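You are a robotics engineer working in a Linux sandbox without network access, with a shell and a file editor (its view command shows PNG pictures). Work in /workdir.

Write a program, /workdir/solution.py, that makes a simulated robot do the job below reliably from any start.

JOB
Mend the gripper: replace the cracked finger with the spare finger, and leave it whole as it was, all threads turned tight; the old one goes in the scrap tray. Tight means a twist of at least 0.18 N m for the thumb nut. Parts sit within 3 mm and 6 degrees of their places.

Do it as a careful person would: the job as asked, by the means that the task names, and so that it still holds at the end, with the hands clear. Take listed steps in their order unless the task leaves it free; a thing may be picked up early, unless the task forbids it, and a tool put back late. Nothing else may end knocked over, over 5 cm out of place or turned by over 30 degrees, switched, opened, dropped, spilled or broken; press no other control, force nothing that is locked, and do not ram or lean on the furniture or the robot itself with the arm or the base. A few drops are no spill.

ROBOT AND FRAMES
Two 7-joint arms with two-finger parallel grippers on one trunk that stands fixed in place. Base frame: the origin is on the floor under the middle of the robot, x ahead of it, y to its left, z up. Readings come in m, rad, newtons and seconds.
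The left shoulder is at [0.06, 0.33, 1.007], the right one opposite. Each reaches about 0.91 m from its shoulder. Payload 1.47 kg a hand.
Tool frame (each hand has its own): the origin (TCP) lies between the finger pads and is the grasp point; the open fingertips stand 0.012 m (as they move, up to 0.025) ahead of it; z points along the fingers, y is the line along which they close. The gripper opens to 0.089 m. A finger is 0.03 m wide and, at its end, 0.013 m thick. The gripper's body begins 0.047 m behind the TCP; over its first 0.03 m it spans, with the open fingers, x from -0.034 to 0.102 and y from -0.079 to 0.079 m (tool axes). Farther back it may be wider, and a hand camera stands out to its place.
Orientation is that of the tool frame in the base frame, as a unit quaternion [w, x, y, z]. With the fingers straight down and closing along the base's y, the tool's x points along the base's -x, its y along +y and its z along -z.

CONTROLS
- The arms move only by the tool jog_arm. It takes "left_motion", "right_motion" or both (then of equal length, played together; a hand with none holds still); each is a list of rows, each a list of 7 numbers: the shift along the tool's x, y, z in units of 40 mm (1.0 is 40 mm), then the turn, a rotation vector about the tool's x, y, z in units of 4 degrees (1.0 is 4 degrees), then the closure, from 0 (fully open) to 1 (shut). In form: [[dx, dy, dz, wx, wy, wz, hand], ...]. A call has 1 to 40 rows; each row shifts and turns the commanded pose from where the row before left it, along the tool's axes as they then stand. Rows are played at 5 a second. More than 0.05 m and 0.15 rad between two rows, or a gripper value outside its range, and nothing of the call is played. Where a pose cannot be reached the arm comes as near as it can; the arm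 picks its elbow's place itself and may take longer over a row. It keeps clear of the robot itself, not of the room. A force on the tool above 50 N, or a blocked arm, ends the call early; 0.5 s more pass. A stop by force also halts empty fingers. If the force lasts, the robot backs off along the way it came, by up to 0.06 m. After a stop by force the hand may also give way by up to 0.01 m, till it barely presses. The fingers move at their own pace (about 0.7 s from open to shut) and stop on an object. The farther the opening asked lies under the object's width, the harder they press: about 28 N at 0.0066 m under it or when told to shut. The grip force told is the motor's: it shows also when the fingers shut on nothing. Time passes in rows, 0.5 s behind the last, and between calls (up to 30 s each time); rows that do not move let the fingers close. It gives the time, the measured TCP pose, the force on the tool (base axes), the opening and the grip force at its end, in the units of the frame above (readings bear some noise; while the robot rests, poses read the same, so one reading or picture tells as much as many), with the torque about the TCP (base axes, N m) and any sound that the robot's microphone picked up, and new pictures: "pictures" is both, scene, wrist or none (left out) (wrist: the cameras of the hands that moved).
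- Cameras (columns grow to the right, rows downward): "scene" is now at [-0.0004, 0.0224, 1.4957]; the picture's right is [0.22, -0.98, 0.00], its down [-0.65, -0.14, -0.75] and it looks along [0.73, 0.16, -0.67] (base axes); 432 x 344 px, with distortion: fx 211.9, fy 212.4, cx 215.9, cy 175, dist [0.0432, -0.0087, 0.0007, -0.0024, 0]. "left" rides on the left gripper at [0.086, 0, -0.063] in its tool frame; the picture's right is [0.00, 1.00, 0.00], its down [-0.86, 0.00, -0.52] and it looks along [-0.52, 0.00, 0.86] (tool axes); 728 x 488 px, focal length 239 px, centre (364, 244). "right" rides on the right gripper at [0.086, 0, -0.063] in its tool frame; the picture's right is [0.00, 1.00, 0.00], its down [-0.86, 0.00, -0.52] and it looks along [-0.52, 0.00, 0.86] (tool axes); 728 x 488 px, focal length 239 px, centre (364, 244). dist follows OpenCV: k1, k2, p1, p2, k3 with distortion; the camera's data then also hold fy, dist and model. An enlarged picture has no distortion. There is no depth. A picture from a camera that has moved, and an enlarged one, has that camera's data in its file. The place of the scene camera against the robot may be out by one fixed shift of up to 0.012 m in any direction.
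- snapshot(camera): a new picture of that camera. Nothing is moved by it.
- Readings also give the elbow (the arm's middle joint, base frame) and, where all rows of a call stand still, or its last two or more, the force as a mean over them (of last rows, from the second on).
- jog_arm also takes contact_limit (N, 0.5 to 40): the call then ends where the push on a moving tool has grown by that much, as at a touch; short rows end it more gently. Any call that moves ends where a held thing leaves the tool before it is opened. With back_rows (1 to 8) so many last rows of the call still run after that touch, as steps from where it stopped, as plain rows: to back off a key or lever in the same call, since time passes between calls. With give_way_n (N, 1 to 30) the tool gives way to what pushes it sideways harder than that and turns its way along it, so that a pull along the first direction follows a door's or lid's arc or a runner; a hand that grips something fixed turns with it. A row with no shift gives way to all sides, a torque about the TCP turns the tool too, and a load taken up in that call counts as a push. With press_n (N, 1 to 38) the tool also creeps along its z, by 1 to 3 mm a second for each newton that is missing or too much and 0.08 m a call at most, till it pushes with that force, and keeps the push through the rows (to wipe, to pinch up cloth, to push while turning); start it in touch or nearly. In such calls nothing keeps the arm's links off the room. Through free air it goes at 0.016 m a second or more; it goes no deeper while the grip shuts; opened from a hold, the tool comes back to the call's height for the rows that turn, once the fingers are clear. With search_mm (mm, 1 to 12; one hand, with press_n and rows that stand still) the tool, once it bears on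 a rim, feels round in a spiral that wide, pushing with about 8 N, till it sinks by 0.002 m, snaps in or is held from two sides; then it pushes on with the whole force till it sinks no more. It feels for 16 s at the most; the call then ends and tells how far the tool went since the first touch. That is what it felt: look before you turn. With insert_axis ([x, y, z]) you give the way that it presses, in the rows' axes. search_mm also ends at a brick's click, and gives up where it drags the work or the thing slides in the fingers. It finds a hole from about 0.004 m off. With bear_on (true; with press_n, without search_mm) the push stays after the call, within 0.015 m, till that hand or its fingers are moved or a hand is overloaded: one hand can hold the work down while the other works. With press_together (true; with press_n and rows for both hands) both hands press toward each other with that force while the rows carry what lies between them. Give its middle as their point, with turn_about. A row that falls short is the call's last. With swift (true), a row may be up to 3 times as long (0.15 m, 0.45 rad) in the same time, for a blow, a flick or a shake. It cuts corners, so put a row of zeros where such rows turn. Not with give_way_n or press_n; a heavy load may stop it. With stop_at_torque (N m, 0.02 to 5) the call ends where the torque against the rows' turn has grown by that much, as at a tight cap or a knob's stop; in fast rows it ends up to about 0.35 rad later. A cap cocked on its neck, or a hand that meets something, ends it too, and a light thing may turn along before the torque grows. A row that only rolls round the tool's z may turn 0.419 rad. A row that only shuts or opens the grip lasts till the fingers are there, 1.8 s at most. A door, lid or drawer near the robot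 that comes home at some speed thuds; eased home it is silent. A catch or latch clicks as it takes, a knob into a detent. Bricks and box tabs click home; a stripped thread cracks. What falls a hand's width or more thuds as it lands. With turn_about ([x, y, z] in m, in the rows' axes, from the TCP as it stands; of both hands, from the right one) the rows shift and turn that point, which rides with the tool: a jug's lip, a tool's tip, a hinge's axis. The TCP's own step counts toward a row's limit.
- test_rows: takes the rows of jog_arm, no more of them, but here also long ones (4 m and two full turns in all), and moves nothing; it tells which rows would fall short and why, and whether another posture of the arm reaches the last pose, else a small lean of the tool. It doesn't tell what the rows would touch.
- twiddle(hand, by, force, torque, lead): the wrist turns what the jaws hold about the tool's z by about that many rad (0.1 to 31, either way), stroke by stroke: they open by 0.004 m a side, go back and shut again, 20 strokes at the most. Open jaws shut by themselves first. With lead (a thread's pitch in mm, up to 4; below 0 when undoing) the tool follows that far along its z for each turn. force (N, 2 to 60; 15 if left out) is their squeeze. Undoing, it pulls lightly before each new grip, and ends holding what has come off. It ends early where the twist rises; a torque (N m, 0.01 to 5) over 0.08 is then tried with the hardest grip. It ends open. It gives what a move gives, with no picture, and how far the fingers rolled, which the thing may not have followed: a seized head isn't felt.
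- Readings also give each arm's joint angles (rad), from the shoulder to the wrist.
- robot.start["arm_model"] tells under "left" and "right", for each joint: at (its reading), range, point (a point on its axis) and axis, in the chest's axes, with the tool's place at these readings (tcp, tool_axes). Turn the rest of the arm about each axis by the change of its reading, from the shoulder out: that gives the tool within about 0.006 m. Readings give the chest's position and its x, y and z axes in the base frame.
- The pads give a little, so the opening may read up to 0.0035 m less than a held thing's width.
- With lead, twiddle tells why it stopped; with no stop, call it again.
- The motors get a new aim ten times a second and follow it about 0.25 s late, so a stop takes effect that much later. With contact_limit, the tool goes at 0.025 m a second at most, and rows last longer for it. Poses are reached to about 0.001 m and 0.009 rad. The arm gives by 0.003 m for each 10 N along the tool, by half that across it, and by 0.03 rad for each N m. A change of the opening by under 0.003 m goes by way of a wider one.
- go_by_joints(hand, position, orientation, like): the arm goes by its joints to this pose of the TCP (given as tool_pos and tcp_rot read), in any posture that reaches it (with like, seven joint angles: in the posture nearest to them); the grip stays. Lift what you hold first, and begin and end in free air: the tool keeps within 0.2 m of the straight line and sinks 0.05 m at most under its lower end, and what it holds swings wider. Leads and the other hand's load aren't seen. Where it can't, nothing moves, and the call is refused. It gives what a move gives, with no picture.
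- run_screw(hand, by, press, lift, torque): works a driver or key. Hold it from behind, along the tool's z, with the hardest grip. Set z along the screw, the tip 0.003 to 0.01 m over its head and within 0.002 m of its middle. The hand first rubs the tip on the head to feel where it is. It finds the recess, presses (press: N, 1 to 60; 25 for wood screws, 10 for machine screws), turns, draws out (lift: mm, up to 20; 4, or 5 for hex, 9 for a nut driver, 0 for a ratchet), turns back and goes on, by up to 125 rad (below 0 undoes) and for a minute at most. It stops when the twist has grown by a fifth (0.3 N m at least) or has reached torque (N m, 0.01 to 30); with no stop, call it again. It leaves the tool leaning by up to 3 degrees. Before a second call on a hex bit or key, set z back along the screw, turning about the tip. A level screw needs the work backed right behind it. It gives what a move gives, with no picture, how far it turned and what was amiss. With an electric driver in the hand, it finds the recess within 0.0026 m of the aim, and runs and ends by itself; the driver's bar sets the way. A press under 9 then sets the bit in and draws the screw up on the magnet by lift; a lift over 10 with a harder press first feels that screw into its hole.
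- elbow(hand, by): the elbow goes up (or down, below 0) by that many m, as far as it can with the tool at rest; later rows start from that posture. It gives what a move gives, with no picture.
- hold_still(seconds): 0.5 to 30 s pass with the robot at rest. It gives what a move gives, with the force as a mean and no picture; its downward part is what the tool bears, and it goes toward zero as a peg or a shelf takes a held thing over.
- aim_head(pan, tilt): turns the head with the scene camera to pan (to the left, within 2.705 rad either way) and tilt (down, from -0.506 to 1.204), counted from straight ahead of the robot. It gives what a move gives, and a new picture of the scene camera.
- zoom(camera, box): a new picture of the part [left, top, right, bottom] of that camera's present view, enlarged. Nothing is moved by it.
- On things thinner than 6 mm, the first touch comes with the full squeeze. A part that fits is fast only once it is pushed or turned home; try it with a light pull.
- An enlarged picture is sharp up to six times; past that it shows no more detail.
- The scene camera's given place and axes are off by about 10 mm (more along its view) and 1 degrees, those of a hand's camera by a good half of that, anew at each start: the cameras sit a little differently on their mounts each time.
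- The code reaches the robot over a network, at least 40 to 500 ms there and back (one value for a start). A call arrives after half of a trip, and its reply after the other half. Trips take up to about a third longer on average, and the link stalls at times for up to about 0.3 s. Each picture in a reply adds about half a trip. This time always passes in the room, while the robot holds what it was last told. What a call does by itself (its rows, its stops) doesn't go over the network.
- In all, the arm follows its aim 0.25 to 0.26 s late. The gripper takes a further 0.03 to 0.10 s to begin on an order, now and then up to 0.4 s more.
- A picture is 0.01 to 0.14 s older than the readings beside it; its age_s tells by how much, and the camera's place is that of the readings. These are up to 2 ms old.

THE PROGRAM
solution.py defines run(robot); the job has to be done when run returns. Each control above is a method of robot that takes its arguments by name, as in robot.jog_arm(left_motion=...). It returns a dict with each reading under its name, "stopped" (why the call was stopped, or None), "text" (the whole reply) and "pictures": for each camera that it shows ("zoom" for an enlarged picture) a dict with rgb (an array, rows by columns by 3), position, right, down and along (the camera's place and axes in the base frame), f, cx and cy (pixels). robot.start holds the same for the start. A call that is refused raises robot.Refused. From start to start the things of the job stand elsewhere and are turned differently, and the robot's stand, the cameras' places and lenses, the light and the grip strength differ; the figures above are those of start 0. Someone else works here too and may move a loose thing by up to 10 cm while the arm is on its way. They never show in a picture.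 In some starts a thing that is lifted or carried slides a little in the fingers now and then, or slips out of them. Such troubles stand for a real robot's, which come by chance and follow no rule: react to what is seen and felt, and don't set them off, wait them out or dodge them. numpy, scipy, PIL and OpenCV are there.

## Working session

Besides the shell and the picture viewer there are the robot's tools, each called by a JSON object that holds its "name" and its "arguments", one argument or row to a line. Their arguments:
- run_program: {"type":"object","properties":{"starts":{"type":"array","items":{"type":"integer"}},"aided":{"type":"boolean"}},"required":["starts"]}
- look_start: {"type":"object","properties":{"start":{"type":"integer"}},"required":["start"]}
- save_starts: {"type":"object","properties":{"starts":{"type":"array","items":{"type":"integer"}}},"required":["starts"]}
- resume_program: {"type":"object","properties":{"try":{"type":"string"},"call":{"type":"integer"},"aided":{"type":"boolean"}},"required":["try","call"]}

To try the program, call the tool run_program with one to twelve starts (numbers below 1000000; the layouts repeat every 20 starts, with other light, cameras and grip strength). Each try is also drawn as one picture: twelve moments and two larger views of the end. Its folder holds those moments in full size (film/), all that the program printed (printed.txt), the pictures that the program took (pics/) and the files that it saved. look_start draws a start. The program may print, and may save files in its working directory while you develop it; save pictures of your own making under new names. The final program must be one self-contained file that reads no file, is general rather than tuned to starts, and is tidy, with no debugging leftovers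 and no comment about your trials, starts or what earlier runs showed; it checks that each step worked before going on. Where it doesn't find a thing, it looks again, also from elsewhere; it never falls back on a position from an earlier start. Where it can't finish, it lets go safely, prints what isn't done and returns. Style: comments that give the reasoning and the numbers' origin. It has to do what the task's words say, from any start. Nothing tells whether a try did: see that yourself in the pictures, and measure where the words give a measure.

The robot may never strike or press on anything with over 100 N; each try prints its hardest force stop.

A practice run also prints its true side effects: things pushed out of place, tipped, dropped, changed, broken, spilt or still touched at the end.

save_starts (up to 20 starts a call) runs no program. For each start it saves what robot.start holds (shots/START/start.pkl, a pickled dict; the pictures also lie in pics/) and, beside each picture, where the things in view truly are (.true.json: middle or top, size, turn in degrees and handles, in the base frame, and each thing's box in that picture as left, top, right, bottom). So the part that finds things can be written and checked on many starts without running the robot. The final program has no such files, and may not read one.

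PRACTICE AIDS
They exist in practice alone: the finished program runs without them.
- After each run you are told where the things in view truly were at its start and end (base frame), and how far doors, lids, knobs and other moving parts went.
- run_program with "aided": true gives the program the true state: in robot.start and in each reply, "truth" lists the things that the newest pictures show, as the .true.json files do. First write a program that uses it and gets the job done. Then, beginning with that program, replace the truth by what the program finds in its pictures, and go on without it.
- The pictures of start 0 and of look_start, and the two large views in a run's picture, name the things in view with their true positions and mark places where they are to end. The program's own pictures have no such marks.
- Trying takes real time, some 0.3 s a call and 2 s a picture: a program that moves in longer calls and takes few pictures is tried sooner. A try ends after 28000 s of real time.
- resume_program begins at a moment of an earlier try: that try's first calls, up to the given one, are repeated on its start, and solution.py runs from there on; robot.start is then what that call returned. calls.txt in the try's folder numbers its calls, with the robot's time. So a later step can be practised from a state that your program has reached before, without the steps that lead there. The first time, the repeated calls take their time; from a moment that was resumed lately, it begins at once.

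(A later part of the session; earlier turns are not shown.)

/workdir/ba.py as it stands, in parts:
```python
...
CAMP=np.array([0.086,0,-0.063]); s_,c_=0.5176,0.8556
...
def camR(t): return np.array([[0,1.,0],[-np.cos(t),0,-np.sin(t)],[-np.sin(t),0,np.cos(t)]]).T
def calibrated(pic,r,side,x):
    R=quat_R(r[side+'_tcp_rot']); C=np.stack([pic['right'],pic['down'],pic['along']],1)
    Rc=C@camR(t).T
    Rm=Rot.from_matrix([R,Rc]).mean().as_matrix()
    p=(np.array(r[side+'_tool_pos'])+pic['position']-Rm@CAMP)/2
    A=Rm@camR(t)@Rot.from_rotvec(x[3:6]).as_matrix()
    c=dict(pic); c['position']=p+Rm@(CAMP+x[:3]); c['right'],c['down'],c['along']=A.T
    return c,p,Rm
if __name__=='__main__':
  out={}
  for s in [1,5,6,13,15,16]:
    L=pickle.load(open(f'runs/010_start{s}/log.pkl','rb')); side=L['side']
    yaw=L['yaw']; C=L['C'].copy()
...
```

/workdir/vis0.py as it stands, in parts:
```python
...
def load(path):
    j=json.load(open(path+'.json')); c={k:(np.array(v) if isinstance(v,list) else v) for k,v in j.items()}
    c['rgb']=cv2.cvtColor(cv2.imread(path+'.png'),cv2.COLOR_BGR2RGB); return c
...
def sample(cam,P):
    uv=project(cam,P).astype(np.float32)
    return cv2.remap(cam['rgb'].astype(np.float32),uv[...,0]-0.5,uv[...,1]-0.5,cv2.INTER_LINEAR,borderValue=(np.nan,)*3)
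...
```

View /workdir/v/m.png

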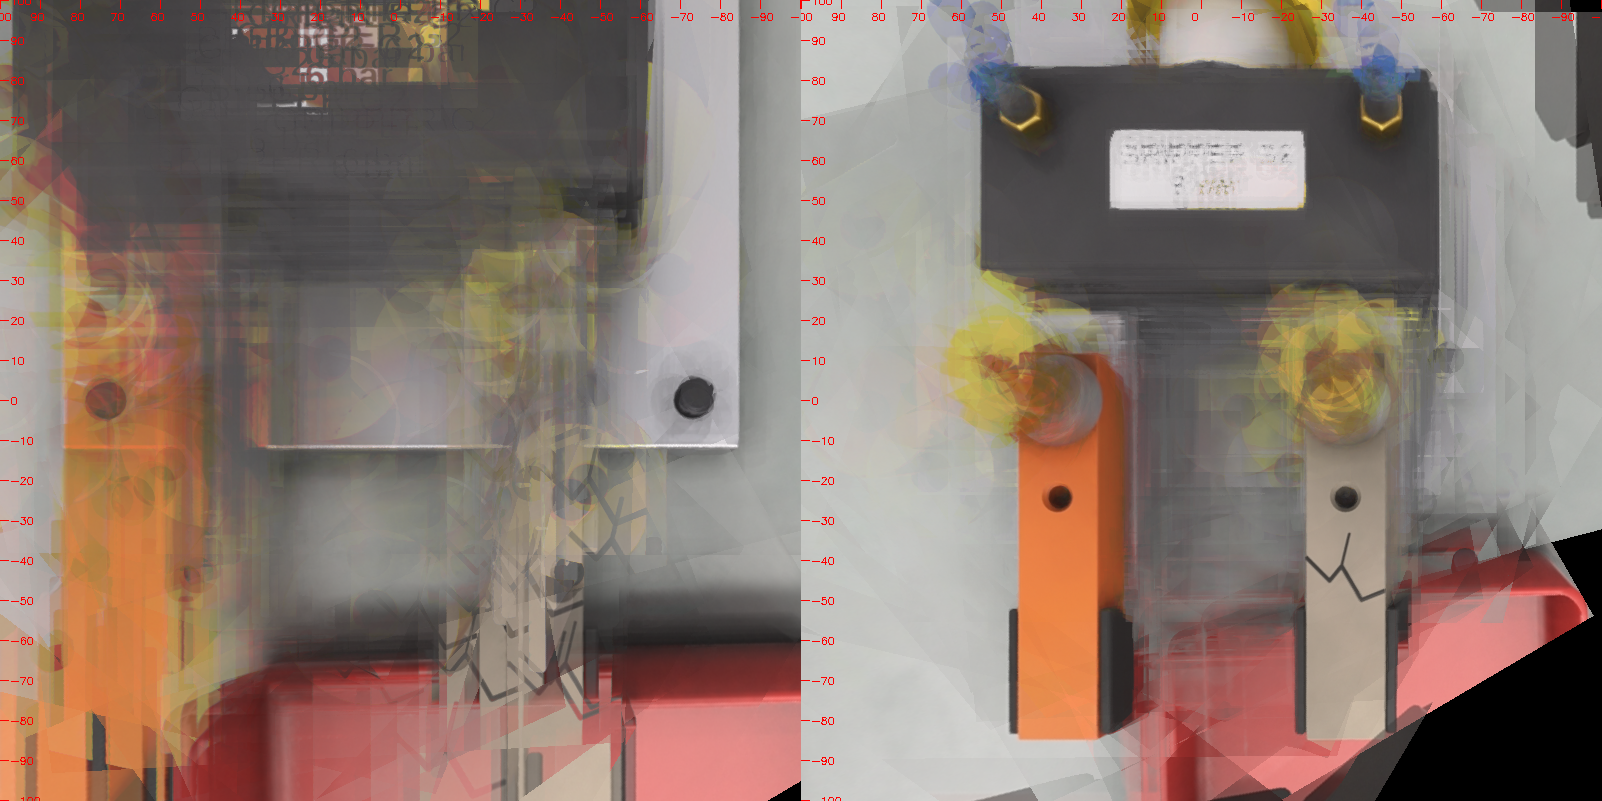

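```bash
cd /workdir; cat > fing.py <<'EOF'
from ba import *
X=pickle.load(open('ba.pkl','rb'))
def toolcam(pic,x):
    c=dict(pic); A=camR(t)@Rot.from_rotvec(x[3:6]).as_matrix(); c['position']=CAMP+x[:3]; c['right'],c['down'],c['along']=A.T; return c
if __name__=='__main__':
  rows=[]
  for s,k in [(13,8),(15,8),(16,4)]:
    L=pickle.load(open(f'runs/010_start{s}/log.pkl','rb')); e=L['log'][k]; cam=toolcam(e['fing'],X[s]); w=e['r'][L['side']+'_width']
    ims=[]
    for sg in (-1,1):
        g=np.arange(-250,250)*0.0001
        A,B=np.meshgrid(g,-g-0.006); im=sample(cam,np.stack([A,np.full_like(A,sg*w/2),B],-1)); ims.append(im)
        A,B=np.meshgrid(g[150:450],-g-0.006); im=sample(cam,np.stack([np.full_like(A,0.0125),sg*(w/2+A),B],-1)); ims.append(im)
    o=[]
    for i,im in enumerate(ims):
        im=(255*(np.nan_to_num(im)/255)**0.6).astype(np.uint8)[...,::-1].copy()
        for kk in range(-25,25,5):
            u=250+10*kk-(150 if i%2 else 0); cv2.line(im,(u,0),(u,8),(0,0,255)); cv2.putText(im,str(kk),(u-5,20),0,0.35,(0,0,255))
            v=250-10*(kk+6); cv2.line(im,(0,v),(8,v),(0,0,255)); cv2.putText(im,str(kk),(10,v+4),0,0.35,(0,0,255))
        o.append(im)
    rows.append(np.hstack(o))
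  cv2.imwrite('v/m.png',np.vstack(rows[:2]))
EOF
python3 fing.py
```

```text
(no output)
```

View /workdir/v/m.png

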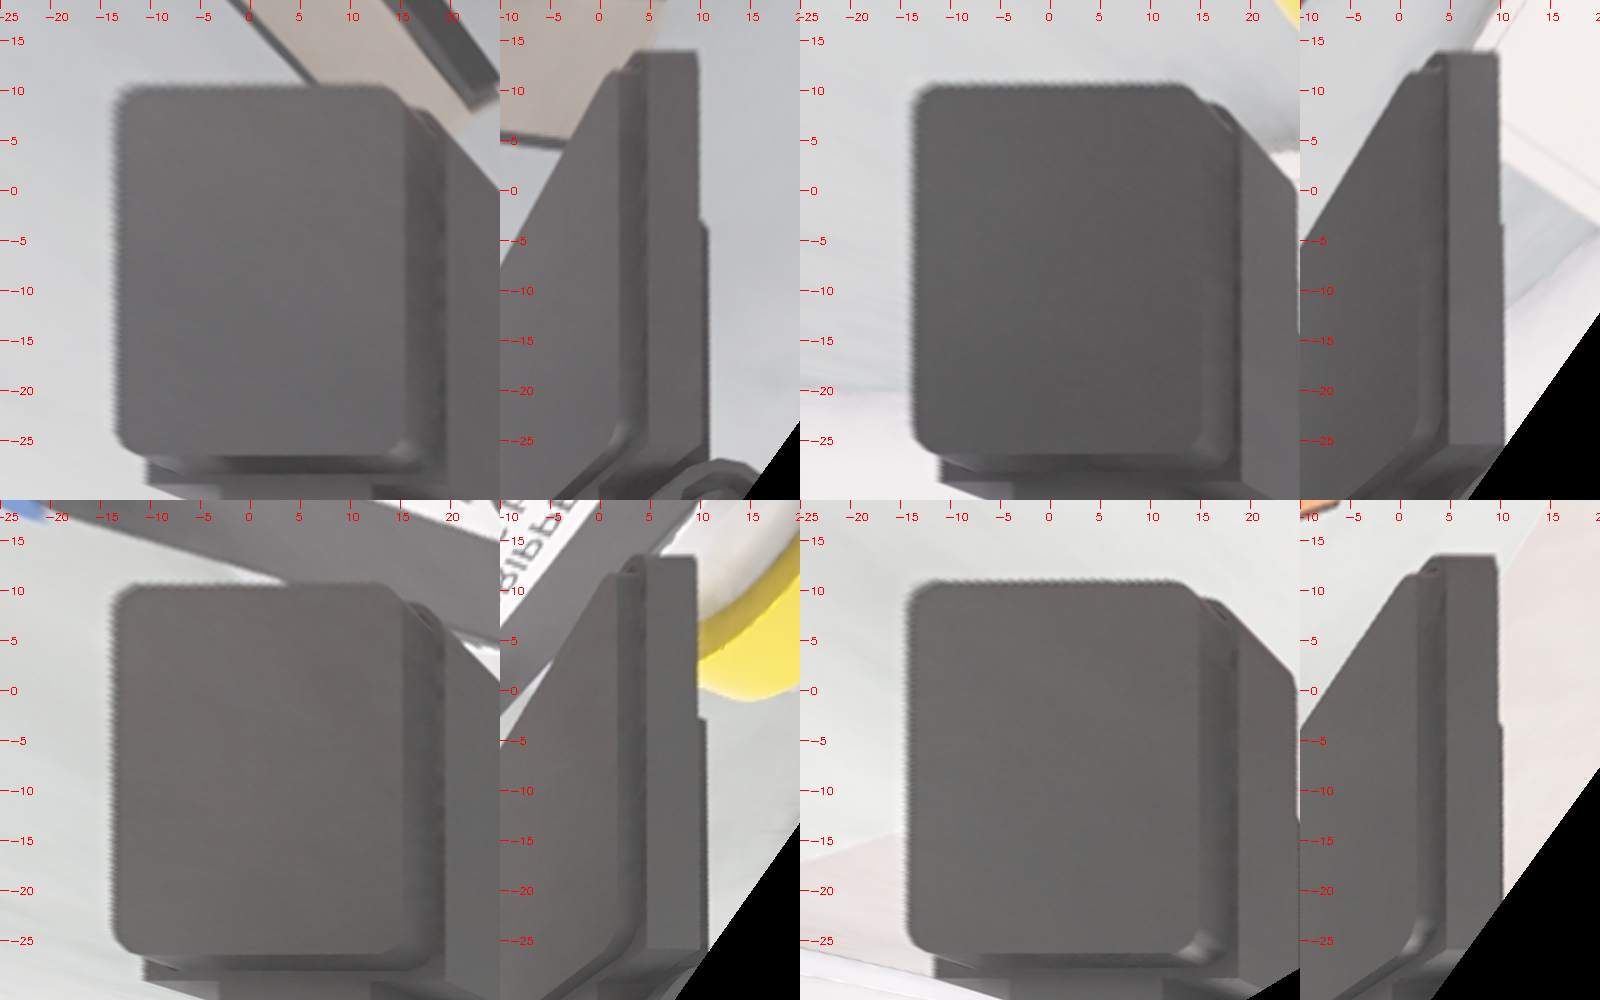

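```bash
mkdir -p /workdir/src; cd /workdir; cat > src/10_geometry.py <<'EOF'
import itertools

import cv2
import numpy as np
from scipy import ndimage
from scipy.spatial.transform import Rotation

UP = np.array([0.0, 0.0, 1.0])


class Trouble(Exception):
    """A step could not be done; the text says which."""


# ---------------------------------------------------------------- poses

def rot(vector):
    return Rotation.from_rotvec(vector).as_matrix()


def wrap(angle):
    return (angle + np.pi) % (2 * np.pi) - np.pi


class Pose:
    """Place p and axes R of a frame; pose(points) carries points out of that frame."""

    def __init__(self, p, R=None):
        self.p = np.array(p, float)
        self.R = np.eye(3) if R is None else np.array(R, float)

    def __call__(self, points):
        return np.asarray(points, float) @ self.R.T + self.p

    def __matmul__(self, other):
        return Pose(self(other.p), self.R @ other.R)

    def inverse(self):
        return Pose(-self.R.T @ self.p, self.R.T)

    def shifted(self, by):
        return Pose(self.p + by, self.R)

    def nudged(self, step):
        """Shifted by step[:3] and turned by step[3:], both in the frame's own axes."""
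        return self @ Pose(step[:3], rot(step[3:]))

    @property
    def yaw(self):
        return float(np.arctan2(self.R[1, 0], self.R[0, 0]))


def level(p, yaw=0.0):
    """The pose of a thing that lies flat."""
    return Pose(p, rot(yaw * UP))


def downward(p, yaw):
    """The pose of a tool that points straight down, its camera's side toward yaw."""
    return Pose(p, rot(yaw * UP) @ np.diag([1.0, -1.0, -1.0]))
EOF
cat > src/30_edges.py <<'EOF'


# ---------------------------------------------------------------- pictures

class View:
    """A picture, with the place of its camera (axes: right, down, along)."""

    def __init__(self, picture, camera=None):
        axes = np.column_stack([picture[name] for name in ("right", "down", "along")])
        self.camera = camera or Pose(picture["position"], axes)
        self.rgb = np.asarray(picture["rgb"], np.float32)
        self.f = float(picture["f"])
        self.centre = np.array([picture["cx"], picture["cy"]], float)
        if picture.get("dist") is not None:
            lens = np.array([[self.f, 0, picture["cx"]], [0, picture.get("fy", self.f), picture["cy"]], [0, 0, 1]])
            square = np.array([[self.f, 0, picture["cx"]], [0, self.f, picture["cy"]], [0, 0, 1]])
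            self.rgb = cv2.undistort(self.rgb, lens, np.asarray(picture["dist"], float), None, square)
        self.tool = None
        self.opening = None

    def project(self, points):
        local = (np.asarray(points) - self.camera.p) @ self.camera.R
        depth = np.where(local[..., 2:] > 0.01, local[..., 2:], 1e-6)
        return self.centre + self.f * local[..., :2] / depth

    def sample(self, pixels, image=None):
        """The picture's values at these pixels (whose middles lie at 0.5), black outside it."""
        image = self.rgb if image is None else image
        flat = np.clip(pixels.reshape(-1, pixels.shape[-2], 2) - 0.5, -9, 9999).astype(np.float32)
        values = cv2.remap(image, flat, None, cv2.INTER_LINEAR)
        return values.reshape(pixels.shape[:-1] + image.shape[2:])

    def shows(self, points, margin=4):
        """Which points are inside the picture and not behind the fingers of the camera's own hand."""
        pixels = self.project(points)
        seen = np.all((pixels > margin) & (pixels < np.array(self.rgb.shape[1::-1]) - margin), axis=-1)
        if self.tool is not None:
            to_tool = self.tool.inverse()
            eye = to_tool(self.camera.p)
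            ray = to_tool(points) - eye
            ray = np.where(np.abs(ray) < 1e-9, 1e-9, ray)
            for low, high in finger_boxes(self.opening):
                near, far = np.sort([(low - eye) / ray, (high - eye) / ray], axis=0)
                seen &= np.maximum(near.max(axis=-1), 0) > np.minimum(far.min(axis=-1), 0.995)
        return seen


def edge_strength(slope):
    """Colour change per pixel, squashed to 0..1 so that faint and strong edges count alike."""
    size = np.linalg.norm(slope, axis=-1)
    return size / (size + 6.0)


def edge_normals(view, points, tangents):
    along = view.project(points + 1e-4 * tangents) - view.project(points)
    along /= np.linalg.norm(along, axis=-1, keepdims=True) + 1e-12
    return np.stack([-along[..., 1], along[..., 0]], axis=-1)


def best_match(view, outline, poses, blur):
    """Of these poses, the one that lays the outline on the most edges; blur is their spacing in m."""
    middle = poses[len(poses) // 2]
    sigma = max(1.0, 0.6 * blur * view.f / np.linalg.norm(middle.p - view.camera.p))
    soft = cv2.GaussianBlur(view.rgb, (0, 0), sigma) * (sigma / 8)
    slopes = [cv2.Sobel(soft, -1, 1, 0), cv2.Sobel(soft, -1, 0, 1)]
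    outline = outline[::max(1, len(outline) // 120)]
    scores = []
    for first in range(0, len(poses), 2000):
        axes = np.array([pose.R.T for pose in poses[first:first + 2000]])
        points = outline[:, :3] @ axes + np.array([pose.p for pose in poses[first:first + 2000]])[:, None]
        pixels, normals = view.project(points), edge_normals(view, points, outline[:, 3:] @ axes)
        slope = sum(view.sample(pixels, slopes[k]) * normals[..., k:k + 1] for k in (0, 1))
        scores.append(edge_strength(slope).mean(axis=1))
    return poses[int(np.argmax(np.concatenate(scores)))]


def poses_round(pose, reach, step):
    """A grid of poses; reach and step are given for x, y, z and the turn about z, in the pose's axes."""
    ticks = [np.arange(-round(r / s), round(r / s) + 1) * s for r, s in zip(reach, step)]
    turned = {turn: pose.R @ rot(turn * UP) for turn in ticks[3]}
    return [Pose(pose((x, y, z)), turned[turn]) for x, y, z, turn in itertools.product(*ticks)]


def fit_outline(view, outline, pose, doubt, spans=(0.0015, 0.0008, 0.0005)):
    """Draws the outline onto the nearest edges of the picture.

    doubt is how far the given pose may be off, in its three shifts and three turns (0: fixed).
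    Returns the pose and the share of the visible outline that lies within 0.25 mm of an edge.
    """
    doubt = np.asarray(doubt, float)
    free = np.flatnonzero(doubt)
    step = np.zeros(6)
    share = 0.0
    for span in spans:
        now = pose.nudged(step)
        part = outline[view.shows(now(outline[:, :3]))]
        if len(part) < 0.2 * len(outline):
            return now, 0.0
        points = now(part[:, :3])
        pixels = view.project(points)
        normals = edge_normals(view, points, part[:, 3:] @ now.R.T)
        scale = view.f / np.linalg.norm(now.p - view.camera.p)

        # Across each edge sample, the best peak of the colour change, nearer ones preferred.
        reach = max(2.0, span * scale)
        offsets = np.arange(-np.ceil(reach) - 3, np.ceil(reach) + 3.1, 0.5)
        profile = view.sample(pixels[:, None] + offsets[:, None] * normals[:, None])
        strength = edge_strength(2 * ndimage.gaussian_filter1d(profile, 1.8, axis=1, order=1))
        left, mid, right = strength[:, :-2], strength[:, 1:-1], strength[:, 2:]
        nearness = np.maximum(1 - 0.6 * (offsets[1:-1] / reach) ** 2, 0) * (np.abs(offsets[1:-1]) <= reach)
        merit = np.where((mid >= left) & (mid > right), mid * nearness, 0)
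        rows, peak = np.arange(len(part)), merit.argmax(axis=1)
        left, mid, right = left[rows, peak], mid[rows, peak], right[rows, peak]
        found = (merit[rows, peak] > 0) & (mid > 0.15)
        error = offsets[peak + 1] + 0.25 * (right - left) / np.maximum(2 * mid - left - right, 1e-6) * found

        # Robust least squares in the free dimensions, with the doubt as a prior.
        slopes = np.column_stack([
            ((view.project(pose.nudged(step + 1e-5 * np.eye(6)[k])(part[:, :3])) - pixels) * normals).sum(axis=1) / 1e-5
            for k in free])
        tolerance = max(0.6, 0.00025 * scale)
        change = np.zeros(len(free))
        for width in np.geomspace(reach, 0.6 * tolerance, 8):
            weights = found * mid / (1 + ((error - slopes @ change) / width) ** 2) ** 2 / tolerance ** 2
            prior = np.diag(1 / doubt[free] ** 2)
            change = np.linalg.solve((slopes.T * weights) @ slopes + prior, (slopes.T * weights) @ error - prior @ step[free])
        step[free] += change
        share = float(np.mean(found & (np.abs(error - slopes @ change) < tolerance)))
    return pose.nudged(step), share
EOF
cat > src/20_shapes.py <<'EOF'


def line(start, end, gap=0.0015):
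    start, end = np.array(start, float), np.array(end, float)
    length = np.linalg.norm(end - start)
    points = np.linspace(start, end, max(2, round(length / gap)))
    return np.hstack([points, np.tile((end - start) / length, (len(points), 1))])


def circle(centre, radius, count):
    angle = np.arange(count) * 2 * np.pi / count
    cos, sin, zero = np.cos(angle), np.sin(angle), np.zeros(count)
    return np.hstack([centre + radius * np.column_stack([cos, sin, zero]), np.column_stack([-sin, cos, zero])])


def tip_reach(opening):
    return 0.025 - 0.0125 * np.clip((opening - 0.03) / 0.059, 0, 1) ** 2


def finger_boxes(opening):
    tip, half = tip_reach(opening), opening / 2
    boxes = []
    for x, inner, outer, back, front in ((0.0175, -0.0005, 0.014, 0.04, -0.001), (0.02, 0.0, 0.038, 0.12, 0.036)):
        boxes.append((np.array([-x, half + inner, tip - back]), np.array([x, half + outer, tip - front])))
        boxes.append((np.array([-x, -half - outer, tip - back]), np.array([x, -half - inner, tip - front])))
    return boxes
EOF
cat src/*.py > core.py; cat > geom.py <<'EOF'
from core import *
import pickle
from scipy.optimize import least_squares
import ba
X=pickle.load(open('ba.pkl','rb'))
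def edges(view,pts,tan,reach):
    px=view.project(pts); n=edge_normals(view,pts,tan); off=np.arange(-reach-3,reach+3.1,0.5)
    prof=view.sample(px[:,None]+off[:,None]*n[:,None]); st=edge_strength(2*ndimage.gaussian_filter1d(prof,1.8,axis=1,order=1))
    st=st*(abs(off)<=reach+1); k=st.argmax(1); r=np.arange(len(k)); l,m,rr=st[r,k-1],st[r,k],st[r,k+1]
    e=off[k]+0.25*(rr-l)/np.maximum(2*m-l-rr,1e-6)
    return px+e[:,None]*n,n,(m>0.45)&view.shows(pts)&(abs(off[k])<=reach)
def pads(q,w):
    o=[]
    for s in(-1,1):
        h=w/2
        o+=[line((-0.010,s*h,q[0]),(0.011,s*h,q[0]),0.001),line((q[1],s*h,-0.022),(q[1],s*h,0.007),0.001),
            line((0.016,s*(h+q[2]),-0.002),(0.016,s*(h+q[2]),0.010),0.0006),line((0.016,s*(h+0.0035),q[3]),(0.016,s*(h+0.007),q[3]),0.0005)]
    return np.vstack(o)
if __name__=='__main__':
  q=np.array([0.0107,-0.0139,0.0078,0.0118]); data=[]
  for s in [5,6,13,15,16]:
    L=pickle.load(open(f'runs/010_start{s}/log.pkl','rb'))
    for e in L['log']:
        if 'fing' in e: data.append((s,e['fing'],e['r'][L['side']+'_width']))
  S=[5,6,13,15,16]; xs={s:X[s][:6].copy() for s in S}
  cam=lambda x:Pose(ba.CAMP+x[:3],ba.camR(0.5435)@rot(x[3:6]))
  for it,reach in enumerate([6,3,2,2]):
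    obs=[]
    for s,pic,w in data:
        v=View(pic,cam(xs[s])); o=pads(q,0.0888); obs.append((s,v,w)+edges(v,o[:,:3],o[:,3:],reach))
    def res(z):
        o=[]
        for s,v,w,px,n,ok in obs:
            i=S.index(s); v.camera=cam(z[4+6*i:10+6*i]); o.append((((v.project(pads(z[:4],0.0888)[:,:3])-px)*n).sum(1))[ok]/1.5)
        for i,s in enumerate(S):
            k=1 if s in(13,15) else 2.5
            o.append((z[4+6*i:10+6*i]-X[s][:6])/np.array([.0003*k,.0003*k,.0003,.0017*k,.0017*k,.001]))
        return np.concatenate(o)
    R=least_squares(res,np.r_[q,np.concatenate([xs[s] for s in S])],x_scale=0.001,loss='soft_l1',f_scale=1.0)
    q=R.x[:4]; xs={s:R.x[4+6*i:10+6*i] for i,s in enumerate(S)}
    print((q*1e3).round(2),np.median(abs(R.fun))*1.5)
  for s in S: print(s,((xs[s]-X[s][:6])[:3]*1e3).round(2),np.degrees((xs[s]-X[s][:6])[3:]).round(2))
  # single-picture fits from the nominal mount
  for s,pic,w in data:
    v=View(pic,cam(np.zeros(6))); o=pads(q,0.0888)
    P=best_match(v,o,poses_round(Pose([0,0,0]),(0.013,0.013,0.013,0),(0.001,0.001,0.001,1)),0.001)
    P,sh=fit_outline(v,o,P,[0.005]*3+[0.006]*3,(0.002,0.001,0.0006,0.0005))
    C=P.inverse()@v.camera; D=cam(xs[s])
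    err=(C@D.inverse())([0,0,0.03])-[0,0,0.03]
    print(s,w,round(sh,2),((C.p-D.p)*1e3).round(2),np.degrees(Rotation.from_matrix(D.R.T@C.R).as_rotvec()).round(2),(err*1e3).round(2))
EOF
python3 geom.py
```

```text
[ 10.97 -14.1    7.16  10.24] 0.10083508890659099
[ 10.97 -14.11   7.15  10.18] 0.10783791596936382
[ 10.97 -14.1    7.15  10.19] 0.10997487350958453
[ 10.97 -14.1    7.15  10.19] 0.10900694756764717
5 [ 0.06 -0.03  0.01] [0.2 0.1 0. ]
6 [ 0.18 -0.94  0.2 ] [0.06 0.07 0.  ]
13 [-0.01  0.1  -0.01] [ 0.05 -0.03 -0.01]
15 [0.14 0.08 0.  ] [ 0.02  0.01 -0.  ]
16 [-0.1  -0.17 -0.21] [-0.01 -0.02  0.02]
5 0.0885 0.99 [-0.24 -0.16 -0.31] [ 0.23  0.08 -0.01] [ 0.12  0.01 -0.  ]
5 0.0885 0.99 [-0.27 -0.08 -0.33] [ 0.25  0.03 -0.01] [ 0.13 -0.01  0.01]
5 0.0885 0.99 [-0.25 -0.07 -0.34] [ 0.23  0.02 -0.02] [ 0.12 -0.02 -0.02]
5 0.0885 0.98 [-0.27 -0.13 -0.35] [ 0.25  0.06 -0.02] [ 0.13 -0.01 -0.  ]
6 0.0889 1.0 [0.05 0.31 0.09] [-0.06 -0.13  0.04] [-0.05  0.    0.01]
6 0.0889 0.98 [0.14 0.32 0.19] [-0.13 -0.14  0.03] [-0.08 -0.    0.01]
6 0.0889 0.99 [0.15 0.31 0.17] [-0.12 -0.14  0.03] [-0.07 -0.01 -0.01]
6 0.0889 0.99 [0.1  0.36 0.09] [-0.08 -0.15  0.06] [-0.04  0.02 -0.02]
13 0.0885 1.0 [-0.24 -0.5  -0.29] [ 0.2   0.21 -0.08] [ 0.09 -0.01 -0.01]
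13 0.0885 1.0 [-0.23 -0.48 -0.25] [ 0.18  0.2  -0.08] [ 0.08 -0.01  0.01]
13 0.0885 1.0 [-0.24 -0.51 -0.31] [ 0.22  0.2  -0.1 ] [ 0.13 -0.02 -0.01]
13 0.0885 1.0 [-0.25 -0.47 -0.24] [ 0.19  0.2  -0.08] [ 0.07 -0.01  0.03]
15 0.0887 1.0 [0.03 0.19 0.01] [-0.02 -0.08  0.02] [-0.01  0.   -0.02]
15 0.0887 1.0 [0.03 0.16 0.  ] [-0.02 -0.07  0.02] [ 0.    0.   -0.02]
15 0.0887 1.0 [0.05 0.13 0.05] [-0.04 -0.06  0.02] [-0.02  0.   -0.01]
15 0.0887 1.0 [0.04 0.14 0.06] [-0.04 -0.06  0.02] [-0.03  0.   -0.  ]
16 0.0888 0.99 [0.04 0.06 0.11] [-0.07 -0.03  0.01] [-0.06  0.    0.01]
16 0.0888 0.98 [0.12 0.23 0.21] [-0.14 -0.08  0.06] [-0.08  0.02 -0.  ]
16 0.0888 0.99 [0.15 0.09 0.28] [-0.18 -0.04  0.03] [-0.12  0.    0.  ]
16 0.0888 0.97 [0.16 0.08 0.22] [-0.17 -0.02  0.05] [-0.1   0.02 -0.04]
```

```bash
cd /workdir && ls && ls runs && for f in src/*.py; do echo "=== $f"; cat $f; done
```

```text
ba.pkl
ba.py
core.py
fing.py
geom.py
lib0.py
mont.py
pics
runs
shots
solution.py
src
start0
sweep.py
v
vis0.py
002_start0
003_start0
004_start0
005_start0
006_start0
007_start0
008_start0
009_start0
010_start1
010_start13
010_start15
010_start16
010_start5
010_start6
=== src/10_geometry.py
import itertools

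import cv2
import numpy as np
from scipy import ndimage
from scipy.spatial.transform import Rotation

UP = np.array([0.0, 0.0, 1.0])


class Trouble(Exception):
    """A step could not be done; the text says which."""


# ---------------------------------------------------------------- poses

def rot(vector):
    return Rotation.from_rotvec(vector).as_matrix()


def wrap(angle):
    return (angle + np.pi) % (2 * np.pi) - np.pi


class Pose:
    """Place p and axes R of a frame; pose(points) carries points out of that frame."""

    def __init__(self, p, R=None):
        self.p = np.array(p, float)
        self.R = np.eye(3) if R is None else np.array(R, float)

    def __call__(self, points):
        return np.asarray(points, float) @ self.R.T + self.p

    def __matmul__(self, other):
        return Pose(self(other.p), self.R @ other.R)

    def inverse(self):
        return Pose(-self.R.T @ self.p, self.R.T)

    def shifted(self, by):
        return Pose(self.p + by, self.R)

    def nudged(self, step):
        """Shifted by step[:3] and turned by step[3:], both in the frame's own axes."""
        return self @ Pose(step[:3], rot(step[3:]))

    @property
    def yaw(self):
        return float(np.arctan2(self.R[1, 0], self.R[0, 0]))


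def level(p, yaw=0.0):
    """The pose of a thing that lies flat."""
    return Pose(p, rot(yaw * UP))


def downward(p, yaw):
    """The pose of a tool that points straight down, its camera's side toward yaw."""
    return Pose(p, rot(yaw * UP) @ np.diag([1.0, -1.0, -1.0]))
=== src/20_shapes.py


def line(start, end, gap=0.0015):
    start, end = np.array(start, float), np.array(end, float)
    length = np.linalg.norm(end - start)
    points = np.linspace(start, end, max(2, round(length / gap)))
    return np.hstack([points, np.tile((end - start) / length, (len(points), 1))])


def circle(centre, radius, count):
    angle = np.arange(count) * 2 * np.pi / count
    cos, sin, zero = np.cos(angle), np.sin(angle), np.zeros(count)
    return np.hstack([centre + radius * np.column_stack([cos, sin, zero]), np.column_stack([-sin, cos, zero])])


def tip_reach(opening):
    return 0.025 - 0.0125 * np.clip((opening - 0.03) / 0.059, 0, 1) ** 2


def finger_boxes(opening):
    tip, half = tip_reach(opening), opening / 2
    boxes = []
    for x, inner, outer, back, front in ((0.0175, -0.0005, 0.014, 0.04, -0.001), (0.02, 0.0, 0.038, 0.12, 0.036)):
        boxes.append((np.array([-x, half + inner, tip - back]), np.array([x, half + outer, tip - front])))
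        boxes.append((np.array([-x, -half - outer, tip - back]), np.array([x, -half - inner, tip - front])))
    return boxes
=== src/30_edges.py


# ---------------------------------------------------------------- pictures

class View:
    """A picture, with the place of its camera (axes: right, down, along)."""

    def __init__(self, picture, camera=None):
        axes = np.column_stack([picture[name] for name in ("right", "down", "along")])
        self.camera = camera or Pose(picture["position"], axes)
        self.rgb = np.asarray(picture["rgb"], np.float32)
        self.f = float(picture["f"])
        self.centre = np.array([picture["cx"], picture["cy"]], float)
        if picture.get("dist") is not None:
            lens = np.array([[self.f, 0, picture["cx"]], [0, picture.get("fy", self.f), picture["cy"]], [0, 0, 1]])
            square = np.array([[self.f, 0, picture["cx"]], [0, self.f, picture["cy"]], [0, 0, 1]])
            self.rgb = cv2.undistort(self.rgb, lens, np.asarray(picture["dist"], float), None, square)
        self.tool = None
        self.opening = None

    def project(self, points):
        local = (np.asarray(points) - self.camera.p) @ self.camera.R
        depth = np.where(local[..., 2:] > 0.01, local[..., 2:], 1e-6)
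        return self.centre + self.f * local[..., :2] / depth

    def sample(self, pixels, image=None):
        """The picture's values at these pixels (whose middles lie at 0.5), black outside it."""
        image = self.rgb if image is None else image
        flat = np.clip(pixels.reshape(-1, pixels.shape[-2], 2) - 0.5, -9, 9999).astype(np.float32)
        values = cv2.remap(image, flat, None, cv2.INTER_LINEAR)
        return values.reshape(pixels.shape[:-1] + image.shape[2:])

    def shows(self, points, margin=4):
        """Which points are inside the picture and not behind the fingers of the camera's own hand."""
        pixels = self.project(points)
        seen = np.all((pixels > margin) & (pixels < np.array(self.rgb.shape[1::-1]) - margin), axis=-1)
        if self.tool is not None:
            to_tool = self.tool.inverse()
            eye = to_tool(self.camera.p)
            ray = to_tool(points) - eye
            ray = np.where(np.abs(ray) < 1e-9, 1e-9, ray)
            for low, high in finger_boxes(self.opening):
                near, far = np.sort([(low - eye) / ray, (high - eye) / ray], axis=0)
                seen &= np.maximum(near.max(axis=-1), 0) > np.minimum(far.min(axis=-1), 0.995)
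        return seen


def edge_strength(slope):
    """Colour change per pixel, squashed to 0..1 so that faint and strong edges count alike."""
    size = np.linalg.norm(slope, axis=-1)
    return size / (size + 6.0)


def edge_normals(view, points, tangents):
    along = view.project(points + 1e-4 * tangents) - view.project(points)
    along /= np.linalg.norm(along, axis=-1, keepdims=True) + 1e-12
    return np.stack([-along[..., 1], along[..., 0]], axis=-1)


def best_match(view, outline, poses, blur):
    """Of these poses, the one that lays the outline on the most edges; blur is their spacing in m."""
    middle = poses[len(poses) // 2]
    sigma = max(1.0, 0.6 * blur * view.f / np.linalg.norm(middle.p - view.camera.p))
    soft = cv2.GaussianBlur(view.rgb, (0, 0), sigma) * (sigma / 8)
    slopes = [cv2.Sobel(soft, -1, 1, 0), cv2.Sobel(soft, -1, 0, 1)]
    outline = outline[::max(1, len(outline) // 120)]
    scores = []
    for first in range(0, len(poses), 2000):
        axes = np.array([pose.R.T for pose in poses[first:first + 2000]])
        points = outline[:, :3] @ axes + np.array([pose.p for pose in poses[first:first + 2000]])[:, None]
        pixels, normals = view.project(points), edge_normals(view, points, outline[:, 3:] @ axes)
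        slope = sum(view.sample(pixels, slopes[k]) * normals[..., k:k + 1] for k in (0, 1))
        scores.append(edge_strength(slope).mean(axis=1))
    return poses[int(np.argmax(np.concatenate(scores)))]


def poses_round(pose, reach, step):
    """A grid of poses; reach and step are given for x, y, z and the turn about z, in the pose's axes."""
    ticks = [np.arange(-round(r / s), round(r / s) + 1) * s for r, s in zip(reach, step)]
    turned = {turn: pose.R @ rot(turn * UP) for turn in ticks[3]}
    return [Pose(pose((x, y, z)), turned[turn]) for x, y, z, turn in itertools.product(*ticks)]


def fit_outline(view, outline, pose, doubt, spans=(0.0015, 0.0008, 0.0005)):
    """Draws the outline onto the nearest edges of the picture.

    doubt is how far the given pose may be off, in its three shifts and three turns (0: fixed).
    Returns the pose and the share of the visible outline that lies within 0.25 mm of an edge.
    """
    doubt = np.asarray(doubt, float)
    free = np.flatnonzero(doubt)
    step = np.zeros(6)
    share = 0.0
    for span in spans:
        now = pose.nudged(step)
        part = outline[view.shows(now(outline[:, :3]))]
        if len(part) < 0.2 * len(outline):
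            return now, 0.0
        points = now(part[:, :3])
        pixels = view.project(points)
        normals = edge_normals(view, points, part[:, 3:] @ now.R.T)
        scale = view.f / np.linalg.norm(now.p - view.camera.p)

        # Across each edge sample, the best peak of the colour change, nearer ones preferred.
        reach = max(2.0, span * scale)
        offsets = np.arange(-np.ceil(reach) - 3, np.ceil(reach) + 3.1, 0.5)
        profile = view.sample(pixels[:, None] + offsets[:, None] * normals[:, None])
        strength = edge_strength(2 * ndimage.gaussian_filter1d(profile, 1.8, axis=1, order=1))
        left, mid, right = strength[:, :-2], strength[:, 1:-1], strength[:, 2:]
        nearness = np.maximum(1 - 0.6 * (offsets[1:-1] / reach) ** 2, 0) * (np.abs(offsets[1:-1]) <= reach)
        merit = np.where((mid >= left) & (mid > right), mid * nearness, 0)
        rows, peak = np.arange(len(part)), merit.argmax(axis=1)
        left, mid, right = left[rows, peak], mid[rows, peak], right[rows, peak]
        found = (merit[rows, peak] > 0) & (mid > 0.15)
        error = offsets[peak + 1] + 0.25 * (right - left) / np.maximum(2 * mid - left - right, 1e-6) * found

        # Robust least squares in the free dimensions, with the doubt as a prior.
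        slopes = np.column_stack([
            ((view.project(pose.nudged(step + 1e-5 * np.eye(6)[k])(part[:, :3])) - pixels) * normals).sum(axis=1) / 1e-5
            for k in free])
        tolerance = max(0.6, 0.00025 * scale)
        change = np.zeros(len(free))
        for width in np.geomspace(reach, 0.6 * tolerance, 8):
            weights = found * mid / (1 + ((error - slopes @ change) / width) ** 2) ** 2 / tolerance ** 2
            prior = np.diag(1 / doubt[free] ** 2)
            change = np.linalg.solve((slopes.T * weights) @ slopes + prior, (slopes.T * weights) @ error - prior @ step[free])
        step[free] += change
        share = float(np.mean(found & (np.abs(error - slopes @ change) < tolerance)))
    return pose.nudged(step), share
```

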